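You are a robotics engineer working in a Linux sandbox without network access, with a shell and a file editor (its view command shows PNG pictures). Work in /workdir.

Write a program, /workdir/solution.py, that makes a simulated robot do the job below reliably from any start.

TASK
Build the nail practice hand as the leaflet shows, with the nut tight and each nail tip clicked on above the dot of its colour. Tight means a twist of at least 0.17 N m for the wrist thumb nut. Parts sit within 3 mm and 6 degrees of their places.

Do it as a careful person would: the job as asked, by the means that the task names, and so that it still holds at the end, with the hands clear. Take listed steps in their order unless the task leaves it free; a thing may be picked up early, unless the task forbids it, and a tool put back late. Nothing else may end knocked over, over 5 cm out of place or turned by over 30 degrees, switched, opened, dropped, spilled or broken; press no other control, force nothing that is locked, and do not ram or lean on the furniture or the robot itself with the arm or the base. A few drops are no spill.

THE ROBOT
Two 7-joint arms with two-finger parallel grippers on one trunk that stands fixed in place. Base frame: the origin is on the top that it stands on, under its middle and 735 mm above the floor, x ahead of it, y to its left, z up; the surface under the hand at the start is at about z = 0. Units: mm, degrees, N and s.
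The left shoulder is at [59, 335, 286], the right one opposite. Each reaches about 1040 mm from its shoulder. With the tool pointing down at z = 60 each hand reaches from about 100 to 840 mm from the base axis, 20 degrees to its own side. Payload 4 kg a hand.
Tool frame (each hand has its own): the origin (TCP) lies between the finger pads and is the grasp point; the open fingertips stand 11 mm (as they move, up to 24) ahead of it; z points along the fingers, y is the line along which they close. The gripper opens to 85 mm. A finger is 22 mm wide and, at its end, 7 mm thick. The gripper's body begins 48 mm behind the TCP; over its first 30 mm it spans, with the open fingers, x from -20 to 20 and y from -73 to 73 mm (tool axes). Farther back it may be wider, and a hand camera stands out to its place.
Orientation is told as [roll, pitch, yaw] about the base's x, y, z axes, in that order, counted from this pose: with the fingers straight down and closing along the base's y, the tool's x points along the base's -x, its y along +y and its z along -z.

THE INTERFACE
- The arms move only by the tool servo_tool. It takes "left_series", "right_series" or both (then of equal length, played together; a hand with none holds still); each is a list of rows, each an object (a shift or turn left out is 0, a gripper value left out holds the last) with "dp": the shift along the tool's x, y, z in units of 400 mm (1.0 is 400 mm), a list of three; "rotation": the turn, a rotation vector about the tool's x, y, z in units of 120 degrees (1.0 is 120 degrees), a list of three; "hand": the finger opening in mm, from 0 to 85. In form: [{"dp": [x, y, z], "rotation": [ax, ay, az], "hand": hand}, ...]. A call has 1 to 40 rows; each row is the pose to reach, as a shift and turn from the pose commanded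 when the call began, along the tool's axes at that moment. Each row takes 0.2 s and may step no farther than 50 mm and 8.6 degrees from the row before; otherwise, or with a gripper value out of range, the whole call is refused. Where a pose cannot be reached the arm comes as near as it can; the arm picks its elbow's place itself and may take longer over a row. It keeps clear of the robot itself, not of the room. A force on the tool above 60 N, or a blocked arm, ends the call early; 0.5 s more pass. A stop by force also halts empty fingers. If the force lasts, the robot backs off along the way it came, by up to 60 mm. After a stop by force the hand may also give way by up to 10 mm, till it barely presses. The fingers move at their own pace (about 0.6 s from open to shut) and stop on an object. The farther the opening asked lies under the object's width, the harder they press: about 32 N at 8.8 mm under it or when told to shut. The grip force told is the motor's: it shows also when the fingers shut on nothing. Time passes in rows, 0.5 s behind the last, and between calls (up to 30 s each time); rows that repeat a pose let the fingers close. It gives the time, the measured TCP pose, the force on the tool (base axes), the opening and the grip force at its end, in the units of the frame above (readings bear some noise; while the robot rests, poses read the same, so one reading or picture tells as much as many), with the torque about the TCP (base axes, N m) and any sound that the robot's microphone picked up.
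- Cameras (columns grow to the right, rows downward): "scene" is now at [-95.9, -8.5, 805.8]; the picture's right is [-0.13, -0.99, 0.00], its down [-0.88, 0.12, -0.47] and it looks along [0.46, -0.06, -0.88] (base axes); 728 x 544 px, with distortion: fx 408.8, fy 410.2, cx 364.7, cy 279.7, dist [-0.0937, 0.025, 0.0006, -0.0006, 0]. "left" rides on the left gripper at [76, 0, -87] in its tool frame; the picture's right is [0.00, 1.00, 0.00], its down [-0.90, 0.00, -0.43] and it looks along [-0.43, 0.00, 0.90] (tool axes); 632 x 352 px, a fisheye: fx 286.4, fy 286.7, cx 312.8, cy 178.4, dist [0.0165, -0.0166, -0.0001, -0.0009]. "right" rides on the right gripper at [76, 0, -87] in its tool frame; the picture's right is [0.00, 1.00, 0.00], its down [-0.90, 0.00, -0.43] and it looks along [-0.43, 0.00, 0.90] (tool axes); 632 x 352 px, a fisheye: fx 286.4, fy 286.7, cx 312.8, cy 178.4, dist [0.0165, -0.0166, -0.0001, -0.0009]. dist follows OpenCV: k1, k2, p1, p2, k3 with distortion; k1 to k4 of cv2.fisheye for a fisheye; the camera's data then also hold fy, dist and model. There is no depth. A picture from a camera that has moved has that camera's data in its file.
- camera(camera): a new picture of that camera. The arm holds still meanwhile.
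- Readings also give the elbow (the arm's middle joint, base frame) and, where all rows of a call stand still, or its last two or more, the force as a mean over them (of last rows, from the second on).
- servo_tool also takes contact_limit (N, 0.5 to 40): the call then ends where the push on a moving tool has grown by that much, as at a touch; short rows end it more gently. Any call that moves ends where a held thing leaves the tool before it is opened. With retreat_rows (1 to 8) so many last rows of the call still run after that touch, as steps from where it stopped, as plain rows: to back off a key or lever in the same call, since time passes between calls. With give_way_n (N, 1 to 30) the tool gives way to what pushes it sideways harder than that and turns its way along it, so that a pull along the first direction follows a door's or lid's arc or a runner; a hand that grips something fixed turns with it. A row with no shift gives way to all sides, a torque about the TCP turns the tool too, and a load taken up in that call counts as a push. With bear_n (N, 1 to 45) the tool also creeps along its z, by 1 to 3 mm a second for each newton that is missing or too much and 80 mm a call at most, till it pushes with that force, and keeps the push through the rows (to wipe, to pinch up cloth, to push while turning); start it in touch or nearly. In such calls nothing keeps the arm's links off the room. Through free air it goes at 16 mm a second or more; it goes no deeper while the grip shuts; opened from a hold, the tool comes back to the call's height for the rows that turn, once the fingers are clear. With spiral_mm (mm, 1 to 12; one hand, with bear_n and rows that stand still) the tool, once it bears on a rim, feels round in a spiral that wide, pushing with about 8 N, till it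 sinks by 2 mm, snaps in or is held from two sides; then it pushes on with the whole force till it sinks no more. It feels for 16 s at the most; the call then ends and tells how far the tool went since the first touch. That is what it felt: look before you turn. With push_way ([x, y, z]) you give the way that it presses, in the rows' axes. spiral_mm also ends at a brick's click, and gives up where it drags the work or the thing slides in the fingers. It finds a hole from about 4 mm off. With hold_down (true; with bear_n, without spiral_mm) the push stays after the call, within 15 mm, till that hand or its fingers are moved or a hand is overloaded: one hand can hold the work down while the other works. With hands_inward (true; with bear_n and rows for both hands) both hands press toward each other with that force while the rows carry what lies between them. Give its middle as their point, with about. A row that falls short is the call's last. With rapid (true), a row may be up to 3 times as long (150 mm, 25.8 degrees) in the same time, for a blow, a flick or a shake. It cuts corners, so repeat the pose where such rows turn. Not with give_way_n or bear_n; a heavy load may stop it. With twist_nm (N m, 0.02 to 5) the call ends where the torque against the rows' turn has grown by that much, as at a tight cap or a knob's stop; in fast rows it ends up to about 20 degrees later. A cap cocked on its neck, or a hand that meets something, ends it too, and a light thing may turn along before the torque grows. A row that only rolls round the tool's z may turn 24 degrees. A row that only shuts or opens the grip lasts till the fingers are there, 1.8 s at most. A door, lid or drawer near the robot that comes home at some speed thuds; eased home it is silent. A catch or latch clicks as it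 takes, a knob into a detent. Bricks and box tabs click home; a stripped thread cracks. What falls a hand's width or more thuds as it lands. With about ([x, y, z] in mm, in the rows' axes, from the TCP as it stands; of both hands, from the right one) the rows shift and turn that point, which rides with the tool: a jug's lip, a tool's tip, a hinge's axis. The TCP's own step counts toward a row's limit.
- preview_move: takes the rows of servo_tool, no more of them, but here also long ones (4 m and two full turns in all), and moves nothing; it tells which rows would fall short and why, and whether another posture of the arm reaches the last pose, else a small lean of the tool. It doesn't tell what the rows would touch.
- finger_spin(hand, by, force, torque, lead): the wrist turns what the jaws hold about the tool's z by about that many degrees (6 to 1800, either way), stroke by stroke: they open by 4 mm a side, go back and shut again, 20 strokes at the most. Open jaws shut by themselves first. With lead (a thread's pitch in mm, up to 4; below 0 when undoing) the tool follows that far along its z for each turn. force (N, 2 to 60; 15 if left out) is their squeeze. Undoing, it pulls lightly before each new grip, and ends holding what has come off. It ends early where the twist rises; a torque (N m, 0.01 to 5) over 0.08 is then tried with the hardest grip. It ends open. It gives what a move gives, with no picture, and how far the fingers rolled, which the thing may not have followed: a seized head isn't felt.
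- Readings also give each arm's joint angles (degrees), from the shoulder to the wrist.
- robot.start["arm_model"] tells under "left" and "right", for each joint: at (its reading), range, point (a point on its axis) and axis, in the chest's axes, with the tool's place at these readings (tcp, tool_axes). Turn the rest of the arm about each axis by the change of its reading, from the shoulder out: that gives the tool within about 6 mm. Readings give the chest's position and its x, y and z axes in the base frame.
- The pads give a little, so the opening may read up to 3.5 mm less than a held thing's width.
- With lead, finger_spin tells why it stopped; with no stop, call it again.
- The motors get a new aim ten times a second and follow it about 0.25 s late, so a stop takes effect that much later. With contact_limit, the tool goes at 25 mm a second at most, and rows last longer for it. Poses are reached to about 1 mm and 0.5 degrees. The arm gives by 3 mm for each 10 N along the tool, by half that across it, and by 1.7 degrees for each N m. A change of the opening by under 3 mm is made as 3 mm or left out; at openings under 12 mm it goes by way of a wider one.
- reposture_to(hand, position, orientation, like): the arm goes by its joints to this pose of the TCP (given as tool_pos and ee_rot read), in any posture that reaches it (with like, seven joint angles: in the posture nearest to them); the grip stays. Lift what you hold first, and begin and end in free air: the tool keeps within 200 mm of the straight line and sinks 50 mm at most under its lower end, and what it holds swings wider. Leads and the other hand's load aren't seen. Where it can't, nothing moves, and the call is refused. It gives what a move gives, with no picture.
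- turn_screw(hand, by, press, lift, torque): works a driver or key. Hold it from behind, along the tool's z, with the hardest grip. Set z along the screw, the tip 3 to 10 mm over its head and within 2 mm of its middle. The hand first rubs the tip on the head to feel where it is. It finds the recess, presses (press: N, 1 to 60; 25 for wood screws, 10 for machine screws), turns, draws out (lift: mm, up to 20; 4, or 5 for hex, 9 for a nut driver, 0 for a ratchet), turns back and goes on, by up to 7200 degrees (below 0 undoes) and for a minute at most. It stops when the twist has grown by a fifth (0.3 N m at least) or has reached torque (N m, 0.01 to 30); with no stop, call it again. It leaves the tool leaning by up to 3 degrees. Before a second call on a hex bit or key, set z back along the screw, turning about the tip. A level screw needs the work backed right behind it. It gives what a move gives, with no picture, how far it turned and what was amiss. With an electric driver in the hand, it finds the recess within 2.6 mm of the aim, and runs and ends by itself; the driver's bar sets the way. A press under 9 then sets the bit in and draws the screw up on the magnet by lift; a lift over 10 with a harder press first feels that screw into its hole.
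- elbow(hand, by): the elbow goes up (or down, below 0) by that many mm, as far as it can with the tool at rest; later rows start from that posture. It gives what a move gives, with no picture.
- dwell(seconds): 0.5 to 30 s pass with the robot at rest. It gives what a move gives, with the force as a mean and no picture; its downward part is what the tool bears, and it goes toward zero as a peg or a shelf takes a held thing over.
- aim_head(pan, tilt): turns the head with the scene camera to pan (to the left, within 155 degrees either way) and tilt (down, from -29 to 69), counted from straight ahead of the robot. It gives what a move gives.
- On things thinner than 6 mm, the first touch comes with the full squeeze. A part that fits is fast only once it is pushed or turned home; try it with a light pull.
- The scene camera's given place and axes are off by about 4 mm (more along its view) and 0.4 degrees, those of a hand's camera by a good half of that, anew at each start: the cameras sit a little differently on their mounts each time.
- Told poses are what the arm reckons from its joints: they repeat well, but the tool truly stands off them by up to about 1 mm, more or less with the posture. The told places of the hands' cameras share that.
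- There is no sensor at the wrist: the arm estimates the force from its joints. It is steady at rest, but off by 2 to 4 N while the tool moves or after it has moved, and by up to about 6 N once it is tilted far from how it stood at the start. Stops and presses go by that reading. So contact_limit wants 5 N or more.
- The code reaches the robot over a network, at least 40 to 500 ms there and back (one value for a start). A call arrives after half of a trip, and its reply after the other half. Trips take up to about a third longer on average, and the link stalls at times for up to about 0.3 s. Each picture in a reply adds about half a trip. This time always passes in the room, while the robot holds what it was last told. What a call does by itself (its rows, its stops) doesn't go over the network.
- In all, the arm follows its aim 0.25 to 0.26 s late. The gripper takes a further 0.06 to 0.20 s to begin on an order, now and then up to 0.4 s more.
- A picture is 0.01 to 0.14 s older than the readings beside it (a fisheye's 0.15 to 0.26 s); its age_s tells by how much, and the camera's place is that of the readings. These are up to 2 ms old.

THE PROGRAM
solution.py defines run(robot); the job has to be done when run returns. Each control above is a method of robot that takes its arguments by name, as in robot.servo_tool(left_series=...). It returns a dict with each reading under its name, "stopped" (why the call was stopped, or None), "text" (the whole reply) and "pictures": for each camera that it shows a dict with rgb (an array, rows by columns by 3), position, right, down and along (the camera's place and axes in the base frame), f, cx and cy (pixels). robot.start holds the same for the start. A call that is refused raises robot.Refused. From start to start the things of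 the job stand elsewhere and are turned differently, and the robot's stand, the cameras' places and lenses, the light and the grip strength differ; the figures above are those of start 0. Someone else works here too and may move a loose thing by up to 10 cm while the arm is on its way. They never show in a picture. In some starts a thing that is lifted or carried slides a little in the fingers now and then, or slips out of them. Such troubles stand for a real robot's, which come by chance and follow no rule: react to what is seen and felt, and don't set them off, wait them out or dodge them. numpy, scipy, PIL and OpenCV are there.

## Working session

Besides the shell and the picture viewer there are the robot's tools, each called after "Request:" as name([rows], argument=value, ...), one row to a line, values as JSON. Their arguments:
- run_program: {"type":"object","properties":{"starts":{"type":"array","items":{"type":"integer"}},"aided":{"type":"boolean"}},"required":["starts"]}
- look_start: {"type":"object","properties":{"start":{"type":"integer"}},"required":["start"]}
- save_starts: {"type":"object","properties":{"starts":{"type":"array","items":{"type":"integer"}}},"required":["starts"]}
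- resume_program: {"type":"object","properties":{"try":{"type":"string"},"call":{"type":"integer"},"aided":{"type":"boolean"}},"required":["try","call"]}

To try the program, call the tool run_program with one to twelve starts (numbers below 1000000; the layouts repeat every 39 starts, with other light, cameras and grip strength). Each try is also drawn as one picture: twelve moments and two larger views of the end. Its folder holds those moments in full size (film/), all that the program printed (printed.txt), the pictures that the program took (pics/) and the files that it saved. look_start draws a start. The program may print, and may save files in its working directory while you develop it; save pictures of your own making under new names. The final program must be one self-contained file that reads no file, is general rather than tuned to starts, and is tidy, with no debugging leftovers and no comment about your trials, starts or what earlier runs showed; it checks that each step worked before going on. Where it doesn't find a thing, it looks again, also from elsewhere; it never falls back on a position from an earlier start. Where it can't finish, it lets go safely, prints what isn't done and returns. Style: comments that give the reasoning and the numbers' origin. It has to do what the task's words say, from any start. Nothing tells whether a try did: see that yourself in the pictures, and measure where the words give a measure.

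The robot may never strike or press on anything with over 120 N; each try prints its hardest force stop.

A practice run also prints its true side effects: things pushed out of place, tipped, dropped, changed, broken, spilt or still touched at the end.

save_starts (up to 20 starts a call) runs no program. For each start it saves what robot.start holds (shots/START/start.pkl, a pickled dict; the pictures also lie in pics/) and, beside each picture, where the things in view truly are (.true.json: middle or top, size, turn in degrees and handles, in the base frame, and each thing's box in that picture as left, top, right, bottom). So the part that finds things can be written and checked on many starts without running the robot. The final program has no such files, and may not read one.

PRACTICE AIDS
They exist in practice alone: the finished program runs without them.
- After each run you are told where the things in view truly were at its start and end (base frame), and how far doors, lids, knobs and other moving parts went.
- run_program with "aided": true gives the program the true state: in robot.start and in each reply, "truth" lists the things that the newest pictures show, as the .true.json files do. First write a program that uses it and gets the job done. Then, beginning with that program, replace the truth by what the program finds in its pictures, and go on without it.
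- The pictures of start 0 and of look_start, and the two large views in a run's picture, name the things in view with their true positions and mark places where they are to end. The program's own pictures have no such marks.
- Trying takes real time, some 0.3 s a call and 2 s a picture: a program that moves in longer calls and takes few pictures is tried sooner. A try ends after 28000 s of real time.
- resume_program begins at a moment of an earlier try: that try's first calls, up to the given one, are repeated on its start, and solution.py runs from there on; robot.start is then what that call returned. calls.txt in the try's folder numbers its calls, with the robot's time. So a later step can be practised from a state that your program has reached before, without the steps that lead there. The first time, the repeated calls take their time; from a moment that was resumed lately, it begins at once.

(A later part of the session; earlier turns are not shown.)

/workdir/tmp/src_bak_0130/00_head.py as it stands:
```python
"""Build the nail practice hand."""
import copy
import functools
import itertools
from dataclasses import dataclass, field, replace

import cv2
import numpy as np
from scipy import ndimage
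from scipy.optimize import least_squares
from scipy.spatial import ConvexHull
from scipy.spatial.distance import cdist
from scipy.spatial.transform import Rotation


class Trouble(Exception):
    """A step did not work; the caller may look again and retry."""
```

```bash
cd /workdir; wc -l src/*.py dev/wrap.py; cat build.sh; cat src/00_head.py src/10_geometry.py
```

```text
    25 src/00_head.py
   123 src/10_geometry.py
   277 src/20_vision.py
   144 src/25_parts.py
   253 src/30_find.py
   279 src/40_arm.py
   152 src/50_cell.py
   140 src/55_look.py
   115 src/60_grips.py
   141 src/65_plan.py
   268 src/70_skills.py
    32 dev/wrap.py
  1949 total
#!/bin/bash
# ./build.sh file...  -> solution.py
cd /workdir; cat "$@" > solution.py; python3 -m py_compile solution.py && wc -l solution.py
"""Build the nail practice hand."""
import copy
import functools
import itertools
import re
from collections import Counter
from dataclasses import dataclass, field, replace

import cv2
import numpy as np
from scipy import ndimage
from scipy.optimize import least_squares
from scipy.spatial import ConvexHull
from scipy.spatial.distance import cdist
from scipy.spatial.transform import Rotation


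class Trouble(Exception):
    """A step did not work; the caller may look again and retry."""


class Outdated(Trouble):
    """A close look has shown that the plan no longer fits; nothing was touched."""


# --------------------------------------------------------------------------
# Geometry (mm and degrees throughout)
# --------------------------------------------------------------------------
UP = np.array([0.0, 0.0, 1.0])
FINGERS_DOWN = np.diag([-1.0, 1.0, -1.0])  # tool axes at orientation [0, 0, 0]


def wrap(angle):
    return (angle + 180.0) % 360.0 - 180.0


def toward(angle):
    """Level unit vector."""
    return np.array([np.cos(np.radians(angle)), np.sin(np.radians(angle)), 0.0])


def bearing(v):
    return np.degrees(np.arctan2(v[1], v[0]))


def turn_z(angle):
    c, s = toward(angle)[:2]
    return np.array([[c, -s, 0.0], [s, c, 0.0], [0.0, 0.0, 1.0]])


def turn_y(angle):
    c, s = toward(angle)[:2]
    return np.array([[c, 0.0, s], [0.0, 1.0, 0.0], [-s, 0.0, c]])


class Pose:
    """A rigid frame: origin p and axes R (as columns)."""

    def __init__(self, p, R):
        self.p, self.R = np.array(p, float), np.array(R, float)

    def __mul__(self, other):
        return Pose(self.p + self.R @ other.p, self.R @ other.R)

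    def inverse(self):
        return Pose(-self.R.T @ self.p, self.R.T)

    def out(self, points):
        """Points of this frame, told in the outer frame."""
        return np.asarray(points, float) @ self.R.T + self.p

    def into(self, points):
        return (np.asarray(points, float) - self.p) @ self.R

    def shifted(self, shift):
        return Pose(self.p + shift, self.R)

    def raised(self, height):
        return self.shifted(height * UP)

    def nudged(self, step):
        """Shifted by step[:3] and turned by step[3:] about its own origin, in outer axes."""
        return Pose(self.p + step[:3], Rotation.from_rotvec(step[3:], degrees=True).as_matrix() @ self.R)

    def step_to(self, other):
        return np.r_[other.p - self.p, Rotation.from_matrix(other.R @ self.R.T).as_rotvec(degrees=True)]

    @property
    def yaw(self):
        """Turn about the vertical, read off the y axis: that one stays level in a tool that leans."""
        return wrap(bearing(self.R[:, 1]) - 90.0)

    @property
    def tilt(self):
        return np.degrees(np.arccos(np.clip(self.R[2, 2], -1, 1)))


def between(start, goal, step, turn=7.0, most=1000):
    """Poses on the straight way to the goal, at most `step` mm and `turn` degrees apart."""
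    way = start.step_to(goal)
    count = int(np.clip(np.ceil(max(np.linalg.norm(way[:3]) / step, np.linalg.norm(way[3:]) / turn)), 1, most))
    return [start.nudged(way * (k + 1) / count) for k in range(count)]


def flat(x, y, z, yaw=0.0):
    """Pose of a thing that lies level."""
    return Pose((x, y, z), turn_z(yaw))


HALF_TURN = flat(0, 0, 0, 180)


def levelled(pose, z=None):
    return flat(*pose.p[:2], pose.p[2] if z is None else z, pose.yaw)


def differ(first, second, shift, turn):
    """Whether two poses differ by more than so many millimetres or degrees, seen from above."""
    return np.linalg.norm((first.p - second.p)[:2]) > shift or abs(wrap(first.yaw - second.yaw)) > turn


def tool_pose(p, heading, lean=0.0):
    """The tool with its camera on the side `heading`, pointing `lean` degrees out to that side.

    The line along which the jaws close always stays level.
    """
    return Pose(p, turn_z(heading + 180.0) @ turn_y(lean) @ FINGERS_DOWN)


def heading_and_lean(tool):
    return wrap(tool.yaw + 180.0), np.degrees(np.arctan2(tool.R[2, 0], -tool.R[2, 2]))


def box_distance(points, low, high):
    """Signed distance from an axis-parallel box, below zero inside."""
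    d = np.maximum(np.asarray(low) - points, points - np.asarray(high))
    return np.linalg.norm(np.maximum(d, 0), axis=-1) + np.minimum(d.max(axis=-1), 0)


def outside(pose, size, points):
    """How far points lie outside a slab, seen from above."""
    return box_distance(pose.into(points)[..., :2], -np.array(size) / 2, np.array(size) / 2)


def post_distance(points, centre, radius, height):
    """Signed distance from an upright cylinder that stands on the table."""
    d = np.stack([np.linalg.norm(points[..., :2] - centre, axis=-1) - radius, points[..., 2] - height], -1)
    return np.linalg.norm(np.maximum(d, 0), axis=-1) + np.minimum(d.max(axis=-1), 0)
```

```bash
cd /workdir; cat src/20_vision.py
```

```text
# --------------------------------------------------------------------------
# Seeing: pictures, and fitting a known shape to the edges in them
# --------------------------------------------------------------------------
OWN = (0, 0, 0)  # as a tint: whatever tells the piece's own colour from its surroundings
ANY = (1, 1, 1)  # as a tint: any change from the surroundings, for a white thing on white with shaded sides


class Solid:
    """A convex piece of a thing, given by points; a flat one is a mark on a face (a hole, a dot).

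    `tint` holds the weights of red, green and blue whose sum rises on stepping into its outline;
    pieces of one tint merge into one outline. Without a tint it only hides what lies behind it.
    """

    def __init__(self, points, tint=None, weight=1.0):
        self.points, self.tint, self.weight = np.array(points, float), tint, weight
        self.planes = None
        if np.ptp(self.points[:, 2]) > 0:
            hull = ConvexHull(self.points)
            self.points, self.planes = self.points[hull.vertices], np.unique(hull.equations.round(6), axis=0)
        self.low, self.high = self.points.min(0), self.points.max(0)

    def distance(self, points):
        """Below zero inside; rather too small off the corners."""
        return (points @ self.planes[:, :3].T + self.planes[:, 3]).max(1)

    def rim(self, eye, spacing):
        """Points along the outline as seen from `eye`, and the outline's outward normals in space."""
        rays = self.points - eye
        axis = rays.mean(0) / np.linalg.norm(rays.mean(0))
        across = np.cross(axis, np.eye(3)[np.argmin(np.abs(axis))])
        seen = (rays @ np.stack([across, np.cross(axis, across)], 1)) / (rays @ axis)[:, None]
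        corners = self.points[cv2.convexHull(np.float32(1000 * seen), returnPoints=False)[:, 0]]
        sides = np.roll(corners, -1, 0) - corners
        normals = np.cross(sides, corners - eye)
        lengths = np.linalg.norm(normals, axis=1)
        normals /= lengths[:, None] + 1e-9
        normals *= np.sign(np.sum(normals * (corners - self.points.mean(0))))
        ends = np.cumsum(lengths) / np.linalg.norm(rays.mean(0))
        count = max(int(ends[-1] / spacing), 12)
        along = (np.arange(count) + 0.5) * ends[-1] / count
        k = np.searchsorted(ends, along)
        share = 1 - (ends[k] - along) / np.diff(ends, prepend=0)[k]
        return corners[k] + share[:, None] * sides[k], normals[k]

    def crossed(self, eye, points, behind=False, margin=0.0):
        """Whether it lies between the eye and each point; with `behind`, anywhere on that line of sight."""
        if self.planes is None:
            return np.zeros(len(points), bool)
        height = self.planes[:, :3] @ eye + self.planes[:, 3] - margin
        slope = (points - eye) @ self.planes[:, :3].T
        cuts = -height / np.where(np.abs(slope) < 1e-9, 1e-9, slope)
        enters = np.where(slope < 0, cuts, 0).max(1)
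        leaves = np.where(slope >= 0, cuts, np.inf).min(1)
        return (enters < leaves) & (behind | (enters < 1 - (1.0 + 2 * margin) / np.linalg.norm(points - eye, axis=1)))


def circle(x, y, z, radius, count=24):
    return np.array([(x, y, z) + radius * toward(angle) for angle in np.arange(count) * 360 / count])


def prism(outline, bottom, top):
    return np.array([(x, y, z) for x, y, *_ in outline for z in (bottom, top)])


def oblong(x, y, width, length, corner=0.0):
    """Outline of a rectangle with rounded corners."""
    arcs = np.array([toward(angle)[:2] for angle in range(9, 360, 18)])
    return (x, y) + corner * arcs + np.sign(arcs) * (width / 2 - corner, length / 2 - corner)


def jaw_solids(opening):
    """The jaws as the hand camera sees them, in the tool frame."""
    tip, inner = fingertip_reach(opening), opening / 2
    pad = [(x, inner + y, tip - z) for x in (-11, 11) for y, z in ((0, 0), (7.5, 0), (0, 39), (13, 39))]
    link = [(x, y, z) for x in (-19, 19) for y, z in
            ((inner + 2, tip - 40), (inner + 30, tip - 48), (8, -85), (70, -85))]
    return [Solid(np.array(points) * (1, side, 1)) for points in (pad, link) for side in (1, -1)]


class Picture:
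    """A picture with its camera. `blinds` are (pose, solids) of things known to block the view."""

    def __init__(self, data, mount=np.zeros(6), blinds=()):
        self.rgb, self.blinds = np.float32(data["rgb"]), list(blinds)
        self.focal, self.centre = np.array([data["f"], data["fy"]]), np.array([data["cx"], data["cy"]])
        self.bend, self.fisheye = np.array(data["dist"]), data["model"] == "fisheye"
        axes = Rotation.from_matrix(np.array([data["right"], data["down"], data["along"]]).T)
        self.told = Pose(data["position"], axes.as_matrix())
        self.remount(mount)

    def remount(self, mount):
        self.camera = self.told * flat(0, 0, 0).nudged(mount)

    def behind(self, blinds):
        """The same picture with more things in the way."""
        twin = copy.copy(self)
        twin.blinds = self.blinds + list(blinds)
        return twin

    def without(self, solids):
        """The same picture, for looking at a thing that is among its blinds."""
        twin = copy.copy(self)
        twin.blinds = [blind for blind in self.blinds if blind[1] is not solids]
        return twin

    def pixels(self, points):
        q = self.camera.into(points)
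        off_axis = np.hypot(q[..., 0], q[..., 1]) + 1e-9
        angle = np.minimum(np.arctan2(off_axis, q[..., 2]), 1.3)
        if self.fisheye:
            radius = angle * np.polyval(np.r_[self.bend[::-1], 1], angle ** 2)
        else:  # the tangential terms shift by under a pixel and are left out
            radius = np.tan(angle) * np.polyval(np.r_[self.bend[[4, 1, 0]], 1], np.minimum(np.tan(angle) ** 2, 2))
        return q[..., :2] * (radius / off_axis)[..., None] * self.focal + self.centre

    def colours(self, pixels):
        """Colours at a two-dimensional array of pixel places."""
        return cv2.remap(self.rgb, np.float32(pixels), None, cv2.INTER_LINEAR, borderMode=cv2.BORDER_REPLICATE)

    def frames(self, pixels, margin=3):
        inside = ((pixels > margin) & (pixels < np.array(self.rgb.shape[1::-1]) - 1 - margin)).all(-1)
        if self.fisheye:  # black beyond the lens's circle
            inside &= np.linalg.norm(pixels - self.centre, axis=-1) < 308 - margin
        return inside

    def shows(self, points, margin=1.5):
        clear = self.frames(self.pixels(points))
        for pose, solids in self.blinds:
            for solid in solids:
                clear &= ~solid.crossed(pose.into(self.camera.p), pose.into(points), margin=margin)
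        return clear

    def scale_at(self, point):
        """Millimetres a pixel."""
        return np.linalg.norm(point - self.camera.p) / self.focal[0]


class TopView:
    """A picture laid out on a level square: x along the columns, y along the rows."""

    def __init__(self, picture, centre, size, step):
        self.step, self.corner = step, np.array(centre, float) - (size / 2, size / 2, 0)
        count = int(size / step) + 1
        pixels = picture.pixels(self.place(np.stack(np.meshgrid(np.arange(count), np.arange(count)), -1)))
        self.rgb = picture.colours(pixels)
        coarse = np.arange(0, count + 5, 6)  # hidden parts are found on a coarser grid, to save time
        places = self.place(np.stack(np.meshgrid(coarse, coarse), -1))
        shown = picture.shows(places.reshape(-1, 3)).reshape(places.shape[:2])
        self.shown = np.kron(shown, np.ones((6, 6), bool))[3:count + 3, 3:count + 3] & picture.frames(pixels)

    def place(self, cells):
        cells = np.asarray(cells, float)
        return self.corner + self.step * np.concatenate([cells, 0 * cells[..., :1]], -1)

    def cell(self, points):
        return (np.asarray(points)[..., :2] - self.corner[:2]) / self.step

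    def blurred(self, image, width):
        return cv2.GaussianBlur(np.float32(image), (0, 0), width / self.step)


@dataclass
class Edges:
    """Points of a shape's outline and the edges found next to them in one picture."""
    picture: Picture
    points: np.ndarray  # in the shape's frame
    found: np.ndarray  # pixels
    normals: np.ndarray  # outward, in the picture
    weights: np.ndarray  # 0 where there is no edge
    pieces: np.ndarray  # which solid each point belongs to
    hidden: int  # how many more points are out of sight

    def misses(self, pose):
        return np.sum((self.picture.pixels(pose.out(self.points)) - self.found) * self.normals, 1)


def find_edges(picture, solids, pose, reach):
    """Look up to `reach` pixels to both sides of the outline for a step in each piece's tint."""
    eye, scale = pose.into(picture.camera.p), picture.scale_at(pose.p)
    points, outward, pieces = [], [], []
    for k, solid in enumerate(solids):
        if solid.tint is not None:
            rim, normals = solid.rim(eye, max(3 * scale, np.ptp(solid.points) / 25))
            free = np.ones(len(rim), bool)
            for other in solids:
                if other is not solid:
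                    merges = other.tint == solid.tint
                    free &= ~other.crossed(eye, rim + merges * scale * normals, behind=merges)
            points.append(rim[free])
            outward.append(normals[free])
            pieces += [k] * free.sum()
    points, outward, pieces = np.vstack(points), np.vstack(outward), np.array(pieces, int)
    shown = picture.shows(pose.out(points), margin=1.0 + scale)
    points, outward, pieces = points[shown], outward[shown], pieces[shown]
    if len(points) < 6:
        return None
    pixels = picture.pixels(pose.out(points))
    normals = picture.pixels(pose.out(points + 0.1 * outward)) - pixels
    normals /= np.linalg.norm(normals, axis=1, keepdims=True)
    offsets = np.arange(-round(reach) - 2, round(reach) + 2.1, 0.5)
    lines = pixels[:, None] + offsets[:, None] * normals[:, None]
    sideways = normals[:, None, ::-1] * (1, -1)
    colours = sum(picture.colours(lines + k * sideways) for k in (-1, 0, 1)) / 3
    tints = np.array([solids[k].tint for k in pieces], float)
    for k in set(pieces):
        if solids[k].tint == OWN:
            its = pieces == k
            inner = picture.pixels(pose.out((points[its] + solids[k].points.mean(0)) / 2))
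            contrast = np.median(picture.colours(inner[None])[0], 0) - colours[its, -3:].mean(1)
            contrast -= 0.94 * contrast.mean(1, keepdims=True)  # shade changes brightness more than hue
            tints[its] = contrast / (np.linalg.norm(contrast, axis=1, keepdims=True) + 0.5)
    signal = np.einsum("nsc,nc->ns", colours, tints)
    if solids[0].tint == ANY:
        change = colours - colours[:, -3:].mean(1, keepdims=True)
        change -= 0.85 * change.mean(2, keepdims=True)
        signal = 200 * np.log1p(np.linalg.norm(change, axis=2) / 30)
    fall = -2 * ndimage.gaussian_filter1d(signal, 1.5, order=1, mode="nearest")
    peaks = (fall >= np.roll(fall, 1, 1)) & (fall > np.roll(fall, -1, 1)) & (np.abs(offsets) <= reach + 1)
    liking = np.where(peaks, fall, 0) * np.exp(-0.5 * (offsets / reach) ** 2)
    k, n = np.clip(liking.argmax(1), 1, len(offsets) - 2), np.arange(len(points))
    before, peak, after = fall[n, k - 1], fall[n, k], fall[n, k + 1]
    place = offsets[k] + 0.25 * (after - before) / np.maximum(2 * peak - before - after, 1e-3)
    # Tints are scaled so that grain makes steps of about 1 a pixel, and clear edges 5 or more.
    weights = np.clip((peak - 1.5) / 4, 0, 1) * peaks[n, k] * [solids[k].weight for k in pieces]
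    return Edges(picture, points, pixels + place[:, None] * normals, normals, weights, pieces, int((~shown).sum()))


@dataclass
class Fit:
    pose: Pose
    match: float = 0.0  # share of the visible outline that lies on an edge, 0 to 1
    seen: float = 0.0  # share of the outline that is visible
    scatter: float = 1.0  # of the edges about the outline, in pixels
    edges: list = field(default_factory=list)


def fit(pictures, solids, guess, spread, reach=4.0, axes=np.eye(3)):
    """Shift and turn a shape until its outline lies on the edges of the pictures.

    `spread` tells how far it may be from the guess (3 shifts and 3 turns, along `axes`);
    `reach` (mm) how far from the outline edges are looked for at first.
    """
    # Bright colours bleed outward by up to a pixel, so each tint's outline may also swell as a whole.
    tints = sorted({solid.tint for solid in solids if solid.tint is not None})
    spread = np.r_[np.maximum(spread, 1e-3), [0.25] * len(tints)]

    def moved(step):
        return guess.nudged(np.r_[axes @ step[:3], axes @ step[3:6]])

    step = np.zeros(len(spread))
    for share in (1.0, 1.0, 0.6, 0.3, 0.0, 0.0):
        reaches = [max(share * reach / picture.scale_at(guess.p), 2.0) for picture in pictures]
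        sets = [find_edges(picture, solids, moved(step), r) for picture, r in zip(pictures, reaches)]
        sets = [edges for edges in sets if edges]
        if not sets:
            return Fit(guess)
        weights = np.concatenate([edges.weights for edges in sets])
        pieces = [solids[k] for edges in sets for k in edges.pieces]
        swells = np.array([6 + tints.index(piece.tint) for piece in pieces])

        def misses(step):
            pose = moved(step)
            return np.concatenate([edges.misses(pose) for edges in sets]) + step[swells]

        miss = misses(step)
        slopes = np.stack([misses(step + 0.05 * e) - miss for e in np.eye(len(step))], 1) / 0.05
        for _ in range(3):  # Gauss-Newton; an edge far from the others' consensus counts less and less
            trust = weights / (1 + (miss / (0.5 * max(reaches))) ** 2) ** 2
            step = step - np.linalg.solve((slopes.T * trust) @ slopes + np.diag(spread ** -2.0),
                                          (slopes.T * trust) @ miss + step / spread ** 2)
            miss = misses(step)
    return Fit(moved(step), match=weights @ np.exp(-0.5 * miss ** 2) / sum(piece.weight for piece in pieces),
               seen=len(pieces) / (len(pieces) + sum(edges.hidden for edges in sets)),
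               scatter=np.sqrt((weights @ np.minimum(miss ** 2, 0.5) + 0.5) / (weights.sum() + 1)), edges=sets)
```

```bash
cd /workdir; cat src/25_parts.py
```

```text
# --------------------------------------------------------------------------
# The kit, as measured in calibrated pictures. Each frame has its origin under the part's middle;
# fingers and nail tips point along -y.
# --------------------------------------------------------------------------
SKIN, HOLE, WHITE = (1.07, -0.43, -0.43), (-0.3, -0.1, 0.0), (-0.4, 0.0, 0.7)
DARK, GREEN = (-0.1, -0.3, -0.1), (-0.6, 1.0, -0.4)

HAND_OUTLINE = np.array([
    (21.8, 52.9), (9.8, 59.0), (-14.1, 59.1), (-21.9, 57.3), (-29.8, 50.5), (-34.0, 41.8), (-38.6, 28.6),
    (-46.0, 0.1), (-48.4, -24.8), (-48.3, -40.7), (-44.7, -46.5), (-40.0, -49.8), (-20.1, -55.8), (6.9, -59.2),
    (29.9, -54.5), (36.1, -48.3), (43.3, -28.3), (49.8, -2.0), (47.9, 9.0), (39.2, 26.6), (29.4, 42.5)])
BLOCK_OUTLINE = np.vstack([HAND_OUTLINE[:8], [(-48.6, -25.8), (26.9, -25.8), (26.9, 46.6)]])
PIN_HOLES = np.array([(-8.2, -6.8), (-4.2, 33.1)])  # in palm and back alike; the second takes the stud
LEDGE, BLOCK_TOP, BACK_TOP = 12.0, 24.0, 12.0  # the fingers lie on the palm's ledge, the back on its block
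PEG_TOP, RING_TOP, NAIL_BED, TENON_TOP = 23.5, 10.0, 10.5, 12.0
RING_FROM_END, TENON_FROM_END, SOCKET = 8.2, 12.6, 4.0  # the socket lies off the tip's middle, to its blunt end

FINGER_SIZES = {"thumb": (71.0, 21.7), "finger": (89.1, 17.6), "long finger": (103.1, 17.8),
                "little finger": (75.0, 15.4)}
# From the thumb to the little finger: kind, peg on the palm, direction, dot on the rest.
DIGITS = [("thumb", (38.7, 0.1), 55.9, (85.7, 6.8)), ("finger", (26.7, -44.9), 20.9, (46.7, -81.4)),
          ("long finger", (5.7, -48.9), 5.9, (4.6, -104.7)), ("finger", (-16.3, -45.9), -9.1, (-42.1, -87.1)),
          ("little finger", (-38.3, -38.8), -26.1, (-83.0, -59.6))]
# Middle and spread of each colour's hue under all sorts of light; white has none.
HUES = {"red": (1.5, 7.5), "pink": (329.0, 25.0), "purple": (279.0, 25.0), "teal": (176.0, 20.0)}
TIPS = [f"{colour} tip" for colour in (*HUES, "white")]
KIT = ["palm", *(kind for kind, *_ in DIGITS), "back", "nut", *TIPS]

REST_SIZE, REST_TOP, GUIDE_TOP, STUD_TOP = (196.0, 232.0), 14.0, 47.0, 62.0
PALM_ON_REST = flat(-11.7, 46.5, REST_TOP)
TRAY_SIZE, TRAY_FLOOR, TRAY_RIM = (280.0, 240.0), 4.0, 9.0

# The leaflet stands like an easel. Its print, in brightness 0 to 9, in squares of 20 mm from the top down:
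LEAFLET_PRINT = """777777777777777999998 899757998778998799987 998999999999999999897 832369766897677986787
                   511268555785557866667 643487656887669866688 899978888999999988888 899757999999999856558
                   999999888996555525328 985799676673324635328 777887555875438622217 877778887999999622337"""
LEAFLET_FOOT, LEAFLET_SLOPE, LEAFLET_TOP = -96.0, 0.64, 265.0


def ring_of(kind):
    return np.array([0.0, FINGER_SIZES[kind][0] / 2 - RING_FROM_END, 0.0])


def tenon_of(kind):
    return np.array([0.0, TENON_FROM_END - FINGER_SIZES[kind][0] / 2, 0.0])


def finger_shape(kind):
    length, width = FINGER_SIZES[kind]
    ring, tenon, end = ring_of(kind)[1], tenon_of(kind)[1], -length / 2

    def section(y, breadth, height):
        return [(side * across * breadth / 2, y, up * height) for side in (1, -1)
                for across, up in ((0.87, 0.0), (1.0, 0.57), (0.68, 0.85), (0.25, 1.0))]

    knuckles = ring - 12.5 - 0.15 * length, ring + 14.2 - 0.56 * length
    return [Solid(prism(circle(0, ring, 0, 9.2), 0, RING_TOP), SKIN),
            Solid(section(ring - 6, 12.3 + 0.16 * width, 10.3) + section(knuckles[0], width, 16.3)
                  + section(knuckles[1], 0.98 * width, 16.5) + section(end + 18, 0.91 * width, 11.3), SKIN),
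            Solid(section(end + 18, 0.91 * width, 11.0) + section(end + 7, 0.86 * width, NAIL_BED)
                  + section(end + 2, 0.7 * width, 9.0) + section(end, 0.43 * width, 6.5), SKIN),
            Solid(circle(0, ring, RING_TOP, 3.3), HOLE, 2.0),
            Solid(prism(oblong(0, tenon, 5.1, 8.1), TENON_TOP - 0.5, TENON_TOP), WHITE, 2.0)]


def tip_shape(tint):
    """An egg, blunt toward the knuckle, with upright sides under a dome."""
    half = [(1.3, 12.2), (3.4, 11.5), (5.2, 9.65), (6.6, 6.1), (7.1, 1.0), (6.55, -4.05), (5.3, -8.1),
            (3.85, -10.65), (1.65, -12.2)]
    return [Solid([(side * x * across, y * along, z) for x, y in half for side in (1, -1) for across, along, z in
                   ((0.98, 0.98, 0.0), (1.0, 1.0, 4.8), (0.8, 0.88, 6.6), (0.3, 0.5, 8.0))], tint)]


def rest_shape():
    solids = [Solid(prism(oblong(0, 0, *REST_SIZE, 16), 0, REST_TOP), DARK, 0.5)]
    solids += [Solid(circle(*dot, REST_TOP, 5.0), OWN, 2.0) for *_, dot in DIGITS]
    for kind, _, direction, dot in DIGITS:  # a cradle with two cheeks lies 21 mm short of each dot
        cradle = prism(oblong(0, 21, FINGER_SIZES[kind][1] + 7, 14), REST_TOP, REST_TOP + LEDGE + 6)
        solids.append(Solid(flat(*dot, 0, direction).out(cradle)))
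    return solids + [Solid(PALM_ON_REST.out(prism(circle(*hole, 0, 3.0, 8), 0, top - REST_TOP)))
                     for hole, top in zip(PIN_HOLES, (GUIDE_TOP, STUD_TOP))]


def rim_shape():
    width, length = TRAY_SIZE
    bars = [oblong(side * (width / 2 - 2.5), 0, 5, length - 12) for side in (1, -1)]
    bars += [oblong(0, side * (length / 2 - 2.5), width - 12, 5) for side in (1, -1)]
    bars += [circle(a * (width / 2 - 8), b * (length / 2 - 8), 0, 6, 8) for a in (1, -1) for b in (1, -1)]
    return [Solid(prism(bar, 0, TRAY_RIM)) for bar in bars]


SHAPES = {
    "rest": rest_shape(),
    "rim": rim_shape(),
    "robot": [*(Solid(prism(circle(60, y, 0, 62, 12), 0, 330)) for y in (-330, 330)),  # the arms' posts and the mast
              Solid(prism(circle(0, 0, 0, 55, 12), 0, 62)), Solid(prism(oblong(10, 0, 140, 56), 60, 114))],
    **{kind: [Solid(prism(oblong(0, 0, *TRAY_SIZE, 12), 0, TRAY_RIM), tint)]
       for kind, tint in (("green tray", GREEN), ("grey tray", DARK))},
    "leaflet": [Solid([(x, y, z) for x in (-210, 210) for y, z in (
        (LEAFLET_FOOT, 0), (LEAFLET_FOOT + LEAFLET_SLOPE * LEAFLET_TOP, LEAFLET_TOP), (100, LEAFLET_TOP), (100, 0))])],
    "palm": [Solid(prism(HAND_OUTLINE, 0, LEDGE), SKIN), Solid(prism(BLOCK_OUTLINE, 0, BLOCK_TOP), SKIN),
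             *(Solid(circle(*hole, BLOCK_TOP, 3.3), HOLE, 2.0) for hole in PIN_HOLES),
             *(Solid(np.vstack([prism(circle(*peg, 0, 2.85, 12), LEDGE, PEG_TOP - 1.5),
                                circle(*peg, PEG_TOP, 1.9, 12)]), WHITE) for _, peg, *_ in DIGITS)],
    "back": [Solid(prism(HAND_OUTLINE, 0, BACK_TOP), SKIN),
             *(Solid(circle(*hole, BACK_TOP, 3.3), HOLE, 2.0) for hole in PIN_HOLES)],
    "nut": [Solid(prism(circle(0, 0, 0, 12.2), 0, 14.0), DARK), Solid(circle(0, 0, 14.0, 3.15), HOLE, 2.0)],
    **{kind: finger_shape(kind) for kind in FINGER_SIZES},
    **{kind: tip_shape(ANY if kind == "white tip" else OWN) for kind in TIPS},
}


@dataclass(eq=False)
class Part:
    kind: str
    pose: Pose  # in the base frame; of a held part in the tool's
    score: float = 1.0  # how well it matched when it was last seen
    either_way: bool = True  # a nail tip's ends are nearly alike, so a closer look may turn it round


@dataclass(eq=False)
class Seat:
    """A part's place on the hand."""
    kind: str
    pose: Pose  # in the rest's frame
    base: "Seat"  # the part that carries it; None for the rest's own pins
    focus: np.ndarray  # the points that have to be in sight for fitting it, in the part's frame
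    depth: float  # how far pin or peg enter it


def points_of(kind):
    return np.vstack([solid.points for solid in SHAPES[kind]])


@functools.cache
def footprint(kind):
    """Points round a part's outline, at a height that meets the rims and all other parts."""
    corners = points_of(kind)[:, :2]
    corners = corners[ConvexHull(corners).vertices]
    rim = np.vstack([np.linspace(a, b, int(np.linalg.norm(b - a) / 7) + 1, endpoint=False)
                     for a, b in zip(corners, np.roll(corners, -1, 0))])
    return np.c_[rim, np.full(len(rim), 4.5)]
```

```bash
cd /workdir; cat src/30_find.py
```

```text
# --------------------------------------------------------------------------
# Finding things in a picture without knowing where they are
# --------------------------------------------------------------------------
WORK_AREA = np.array([450.0, 100.0, 0.0]), 1400.0  # middle and side of a square that holds all the arms reach
VIEW_RANGE = 400.0  # from here a hand camera shows a nail tip 10 pixels wide


def balanced(view):
    """The view's colours with the light's cast taken out: the table top is grey."""
    rgb = view.rgb[view.shown]
    level = rgb.mean(1, keepdims=True)
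    grey = (np.ptp(rgb, axis=1) < 0.16 * level[:, 0]) & (level[:, 0] > 90) & (level[:, 0] < 248)
    return view.rgb / (np.median(rgb[grey] / level[grey], 0) if grey.sum() > 200 else 1.0)


def hue_and_chroma(rgb):
    red, green, blue = np.moveaxis(np.asarray(rgb, float), -1, 0)
    a, b = red - (green + blue) / 2, 0.866 * (green - blue)
    return np.degrees(np.arctan2(b, a)) % 360, np.hypot(a, b)


def find_slabs(view, size, inside):
    """Poses of rectangles that have an edge along their sides and `inside` true within; likeliest first."""
    shade = view.blurred(np.log(view.rgb + 20), 1.5)
    middle, scores = (np.array(view.shown.shape) - 1) / 2, []
    width, length = np.round(np.array(size) / view.step).astype(int)
    for yaw in range(0, 180, 4):
        spin = cv2.getRotationMatrix2D(tuple(middle), yaw, 1.0)
        turned, filled, shown = (cv2.warpAffine(np.float32(image), spin, view.shown.shape, borderMode=border)
                                 for image, border in ((shade, cv2.BORDER_REPLICATE), (inside, 0), (view.shown, 0)))
        sides = []
        for axis, span, window in ((1, width, (3, int(0.85 * length))), (0, length, (int(0.85 * width), 3))):
            # A tenth in brightness from cell to cell is a full edge; what is hidden counts as a third of one.
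            edge = np.minimum(np.abs(np.gradient(turned, axis=axis)).max(2) / 0.1, 1)
            edge = cv2.blur(ndimage.maximum_filter1d(edge, 3, axis) * shown + 0.3 * (1 - shown), window)
            sides += [np.roll(edge, span // 2, axis), np.roll(edge, -(span // 2), axis)]
        box = int(0.9 * width), int(0.9 * length)
        score = np.prod(sides, 0) ** 0.25 * cv2.blur(filled * shown, box) / np.maximum(cv2.blur(shown, box), 0.6)
        scores.append(cv2.warpAffine(score, spin, view.shown.shape, flags=cv2.WARP_INVERSE_MAP + cv2.INTER_LINEAR))
    scores = np.nan_to_num(scores)
    peaks = np.argwhere((scores == ndimage.maximum_filter(scores, (9, 11, 11), mode="wrap")) & (scores > 0.2))
    return [flat(*view.place((column, row))[:2], 0, 4.0 * turn)
            for turn, row, column in peaks[np.argsort(-scores[tuple(peaks.T)])[:8]]]


def level_spread(shift, height=0.5, turn=5.0):
    """For `fit`: a thing that lies level."""
    return [shift, shift, height, 0.05, 0.05, turn]


def best_of(fits):
    return max(fits, key=lambda found: found.match * found.seen ** 0.3, default=Fit(flat(0, 0, 0)))


def fit_near(pictures, solids, guess):
    """Fit a slab whose place is known to 20 mm only, as from the scene camera."""
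    rough = best_of(fit(pictures, solids, guess.shifted((x, y, 0)), level_spread(8, turn=2), reach=8)
                    for x in (0, -12, 12) for y in (0, -12, 12))
    return fit(pictures, solids, levelled(rough.pose, 0), level_spread(4, 1.0, 2), reach=4)


def find_rest(picture, solids):
    """The rest is the dark slab; its dots, and what is built on it, tell which way round it lies."""
    view = TopView(picture, WORK_AREA[0] + 10 * UP, WORK_AREA[1], 3.0)
    level, rgb = view.rgb.mean(2), balanced(view)
    dark = (level < 0.8 * np.percentile(level[view.shown], 75)) & (hue_and_chroma(rgb)[1] < 30)
    return best_of(fit([picture], solids, slab * flat(0, 0, 0, turn), level_spread(6), reach=9)
                   for slab in find_slabs(view, REST_SIZE, dark + 0.8 * is_skin(rgb)) for turn in (0, 180))


def find_trays(picture, rest):
    """Fits of the green and the grey tray, for their floors and rims matter to the jaws."""
    view = TopView(picture, WORK_AREA[0] + 6 * UP, WORK_AREA[1], 3.0)
    level, (hue, chroma) = view.rgb.mean(2), hue_and_chroma(balanced(view))
    free = outside(rest, REST_SIZE, view.place(np.indices(hue.shape).T)) > 0
    insides = {"green tray": (chroma > 12) & (hue > 70) & (hue < 160),
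               "grey tray": (chroma < 12) & (level > 60) & (level < 200) & free}
    return {kind: best_of(fit([picture], SHAPES[kind], slab, level_spread(5), reach=8)
                          for slab in find_slabs(view, TRAY_SIZE, inside)[:3]) for kind, inside in insides.items()}


def find_leaflet(picture):
    """(likeness, pose): the print is laid over the picture for every place and turn."""
    shades = np.array([[int(digit) for digit in row] for row in LEAFLET_PRINT.split()], float)
    shades = (shades - shades.mean()) / shades.std()
    heights = 240.0 - 20.0 * np.arange(len(shades))
    views = [TopView(picture, WORK_AREA[0] + z * UP, WORK_AREA[1] + 400, 5.0) for z in heights]
    layers = [view.blurred(view.rgb.mean(2), 7.0) for view in views]
    best = (0.0, None)
    margin, count = 56, len(layers[0])  # the print reaches 280 mm from its middle at the most
    for yaw in range(0, 360, 4):
        product = total = squares = 0.0
        for row, layer, z in zip(shades, layers, heights):
            for shade, x in zip(row, range(-200, 201, 20)):
                a, b, _ = np.round(turn_z(yaw) @ (x, LEAFLET_FOOT + LEAFLET_SLOPE * z, 0) / 5.0).astype(int) + margin
                patch = layer[b:b + count - 2 * margin:2, a:a + count - 2 * margin:2]
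                product, total, squares = product + shade * patch, total + patch, squares + patch ** 2
        likeness = product / shades.size / np.sqrt(squares / shades.size - (total / shades.size) ** 2 + 50)
        row, column = np.unravel_index(likeness.argmax(), likeness.shape)
        if likeness[row, column] > best[0]:
            best = likeness[row, column], flat(*views[0].place(2 * np.array([column, row]) + margin)[:2], 0, yaw)
    return best


def is_skin(rgb):
    hue, chroma = hue_and_chroma(rgb)
    return (chroma > 20) & (hue > 8) & (hue < 66)


def colour_gaps(rgb):
    """How unlike each nail colour it is; under 1 is within what that colour can look like."""
    hue, chroma = hue_and_chroma(rgb)
    gaps = {f"{name} tip": max(abs(wrap(hue - middle)) / spread, 20 / (chroma + 1))
            for name, (middle, spread) in HUES.items()}
    cream = np.linalg.norm(chroma * toward(hue) - 12 * toward(35))
    return {**gaps, "white tip": max(cream / 24, 170 / (max(rgb) + 1))}


def tip_colour(picture, pose):
    """The more colourful half of a tip's top, which leaves out the glints; grey ground tells the light's cast."""
    ring = circle(0, 0, 1, 1, 16)
    top = picture.colours(picture.pixels(pose.out([ring * (6 * r, 10.5 * r, 6.5) for r in (0.25, 0.5, 0.7, 0.85)])))
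    ground = np.median(picture.colours(picture.pixels(pose.out([ring * (15, 20, 0)])))[0], 0) + 1
    chroma = hue_and_chroma(top)[1]
    cast = ground / ground.mean() if np.ptp(ground) < 0.17 * ground.mean() else 1.0
    return top[chroma >= np.median(chroma)].mean(0) / cast ** 0.5  # only by half, as an overexposed top has lost it


def spots_of(view, image, inner, outer, clear, yaws=(0,), among=True):
    """(cell, turn) of the best spots where the image is higher on the ring `inner` than on `outer`, all round.

    Steps beyond `clear` count little more, so a faint thing scores and a strong edge on one side doesn't.
    """
    margin, count = 24, len(image)
    image = np.pad(image, margin, "edge")

    def shifted(ring, yaw):
        shifts = np.int32(np.round(ring @ turn_z(yaw).T / view.step)) + margin
        return [image[y:y + count, x:x + count] for x, y, _ in shifts]

    def score_at(yaw):
        steps = (a - b for a, b in zip(shifted(inner, yaw), shifted(outer, yaw)))
        return sum(step / (np.abs(step) + clear) for step in steps) / len(inner)

    scores = np.array([view.blurred(score_at(yaw), 1.2) for yaw in yaws])
    score = scores.max(0) * (view.shown & among)
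    cells = np.argwhere((score > 0.38) & (score == ndimage.maximum_filter(score, int(20 / view.step))))
    return [(cell, yaws[scores[:, cell[0], cell[1]].argmax()]) for cell in cells[np.argsort(-score[tuple(cells.T)])[:16]]]


def guess_by_holes(picture, view, at_height):
    """Palm, back and fingers: their holes are dark spots on skin, and show even where parts touch."""
    smooth, ring = view.blurred(view.rgb, 1.0), circle(0, 0, 0, 1, 12)
    holes = [cell for cell, _ in spots_of(view, -smooth[..., 0], 0.8 * ring, 6.0 * ring, 30,
                                          among=is_skin(view.blurred(view.rgb, 2.5)))]
    span = np.r_[PIN_HOLES[1] - PIN_HOLES[0], 0]
    # Counted from its ring, the first four of these lines lie within any finger, and the last two beside it.
    strips = np.array([np.linspace((x, -14, z), (x, -54, z), 16) for x, z in
                       ((-5, 2), (5, 2), (-4, 10), (4, 10), (-17, 6), (17, 6))])
    for hole in holes:
        guesses = []
        for mate, (kind, top) in itertools.product(holes, (("palm", BLOCK_TOP), ("back", BACK_TOP))):
            first, second = at_height(hole, top), at_height(mate, top)
            if abs(np.linalg.norm(second - first) - np.linalg.norm(span)) < 4:
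                guesses.append((kind, flat(*first, bearing(second - first) - bearing(span)) * flat(*-PIN_HOLES[0], 0)))
        poses = [flat(*at_height(hole, RING_TOP), yaw) for yaw in range(0, 360, 3)]
        skin = picture.colours(picture.pixels(np.array([pose.out(strips.reshape(-1, 3)) for pose in poses]))) @ SKIN
        skin = np.percentile(skin.reshape(len(poses), *strips.shape[:2]), 25, axis=2)
        along = poses[np.argmax(skin[:, :4].min(1) - 0.3 * skin[:, 4:].mean(1))]
        yield guesses + [(kind, along * flat(*-ring_of(kind))) for kind in FINGER_SIZES]


def guess_by_contrast(picture, view, at_height, kinds):
    """Nail tips are more colourful or brighter than what lies round them, and the nut is darker."""
    smooth, ring, yaws = view.blurred(view.rgb, 1.2), circle(0, 0, 0, 1, 12), range(0, 180, 20)
    inner, outer, chroma = ring * (4, 8.5, 0), ring * (10.5, 15.5, 0), np.float32(hue_and_chroma(smooth)[1])
    for image, clear in ((chroma, 20), (smooth @ np.float32((0.6, 0.4, 0)), 4)):
        for cell, yaw in spots_of(view, image, inner, outer, clear, yaws):
            pose = flat(*at_height(cell, 6.0), yaw)
            gaps = colour_gaps(tip_colour(picture, pose))
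            for kind in [kind for kind in sorted(gaps, key=gaps.get) if kind in kinds and gaps[kind] < 1.15][:1]:
                yield [(kind, pose), (kind, pose * HALF_TURN)]
    for cell, _ in spots_of(view, -smooth[..., 1], 8 * ring, 19 * ring, 30, among=chroma < 40):
        yield [("nut", flat(*at_height(cell, 8.0)))]


def merit(found):
    """Which of two fits to the same patch is the better: mirror images differ only in their scatter."""
    return found.match - found.scatter


def in_good_view(picture, points, within=VIEW_RANGE):
    """For each point, whether a hand camera's picture shows it well enough to find a part there."""
    rays = points - picture.camera.p
    distances = np.linalg.norm(rays, axis=1)
    return (picture.shows(points, margin=3) & picture.frames(picture.pixels(points), margin=6)
            & (distances < within) & (-rays[:, 2] > 0.5 * distances))


def fit_lying(pictures, kind, guess):
    """Fit a part that lies level within some 6 mm of the guess."""
    reach = 3.5 + np.ptp(points_of(kind)[:, 1]) / 25
    rough = fit(pictures, SHAPES[kind], guess, level_spread(6, turn=12), reach=reach)
    return fit(pictures, SHAPES[kind], levelled(rough.pose, guess.p[2]), level_spread(3, 1.0), reach=3)


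def least_match(kind, distance):
    """True fits score higher. Shadow hides some of a tall part's outline; any pale patch is a little like the white tip."""
    if kind == "white tip":
        return 0.66 if distance < 210 else 0.76
    return 0.65 if kind in ("palm", "back", "nut") else 0.75


def find_parts(picture, ground, kinds):
    """The parts of these kinds in a hand camera's picture; `ground` gives the height of what a point lies over."""
    eye = picture.camera.p
    view = TopView(picture, (*eye[:2], 12.0), 2 * min(VIEW_RANGE, 1.8 * eye[2]), 1.25)
    view.shown &= np.linalg.norm(view.place(np.indices(view.shown.shape).T) - eye, axis=2) < min(VIEW_RANGE, 2 * eye[2])

    def at_height(cell, height):
        """The point under a thing that shows in this cell and stands `height` over the ground."""
        place = view.place(cell[::-1])
        return eye + (place - eye) * (ground(place) + height - eye[2]) / (place[2] - eye[2]) - height * UP

    def share_in_view(kind, pose):
        return in_good_view(picture, pose.out(footprint(kind))).mean()

    parts = []
    for guesses in itertools.chain(guess_by_holes(picture, view, at_height),
                                   guess_by_contrast(picture, view, at_height, kinds)):
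        fits = [(kind, fit_lying([picture], kind, guess)) for kind, guess in guesses
                if kind in kinds and share_in_view(kind, guess) > 0.5]
        for kind, best in sorted(fits, key=lambda pair: -merit(pair[1]))[:1]:
            if best.match > least_match(kind, np.linalg.norm(best.pose.p - eye)) and share_in_view(kind, best.pose) > 0.85:
                doubt = colour_gaps(tip_colour(picture, best.pose))[kind] if kind in TIPS else 0
                parts.append(Part(kind, levelled(best.pose), best.match - 0.1 * doubt))
    return apart(sorted(parts, key=lambda part: -part.score))


def covers(part, point):
    """Whether the point lies within the part's outline, seen from above."""
    return ConvexHull(part.pose.out(footprint(part.kind))[:, :2]).equations.dot((*point[:2], 1)).max() < 2


def apart(parts):
    """Of sightings at one place, the first."""
    kept = []
    for part in parts:
        if not any(covers(other, part.pose.p) or covers(part, other.pose.p) for other in kept):
            kept.append(part)
    return kept
```

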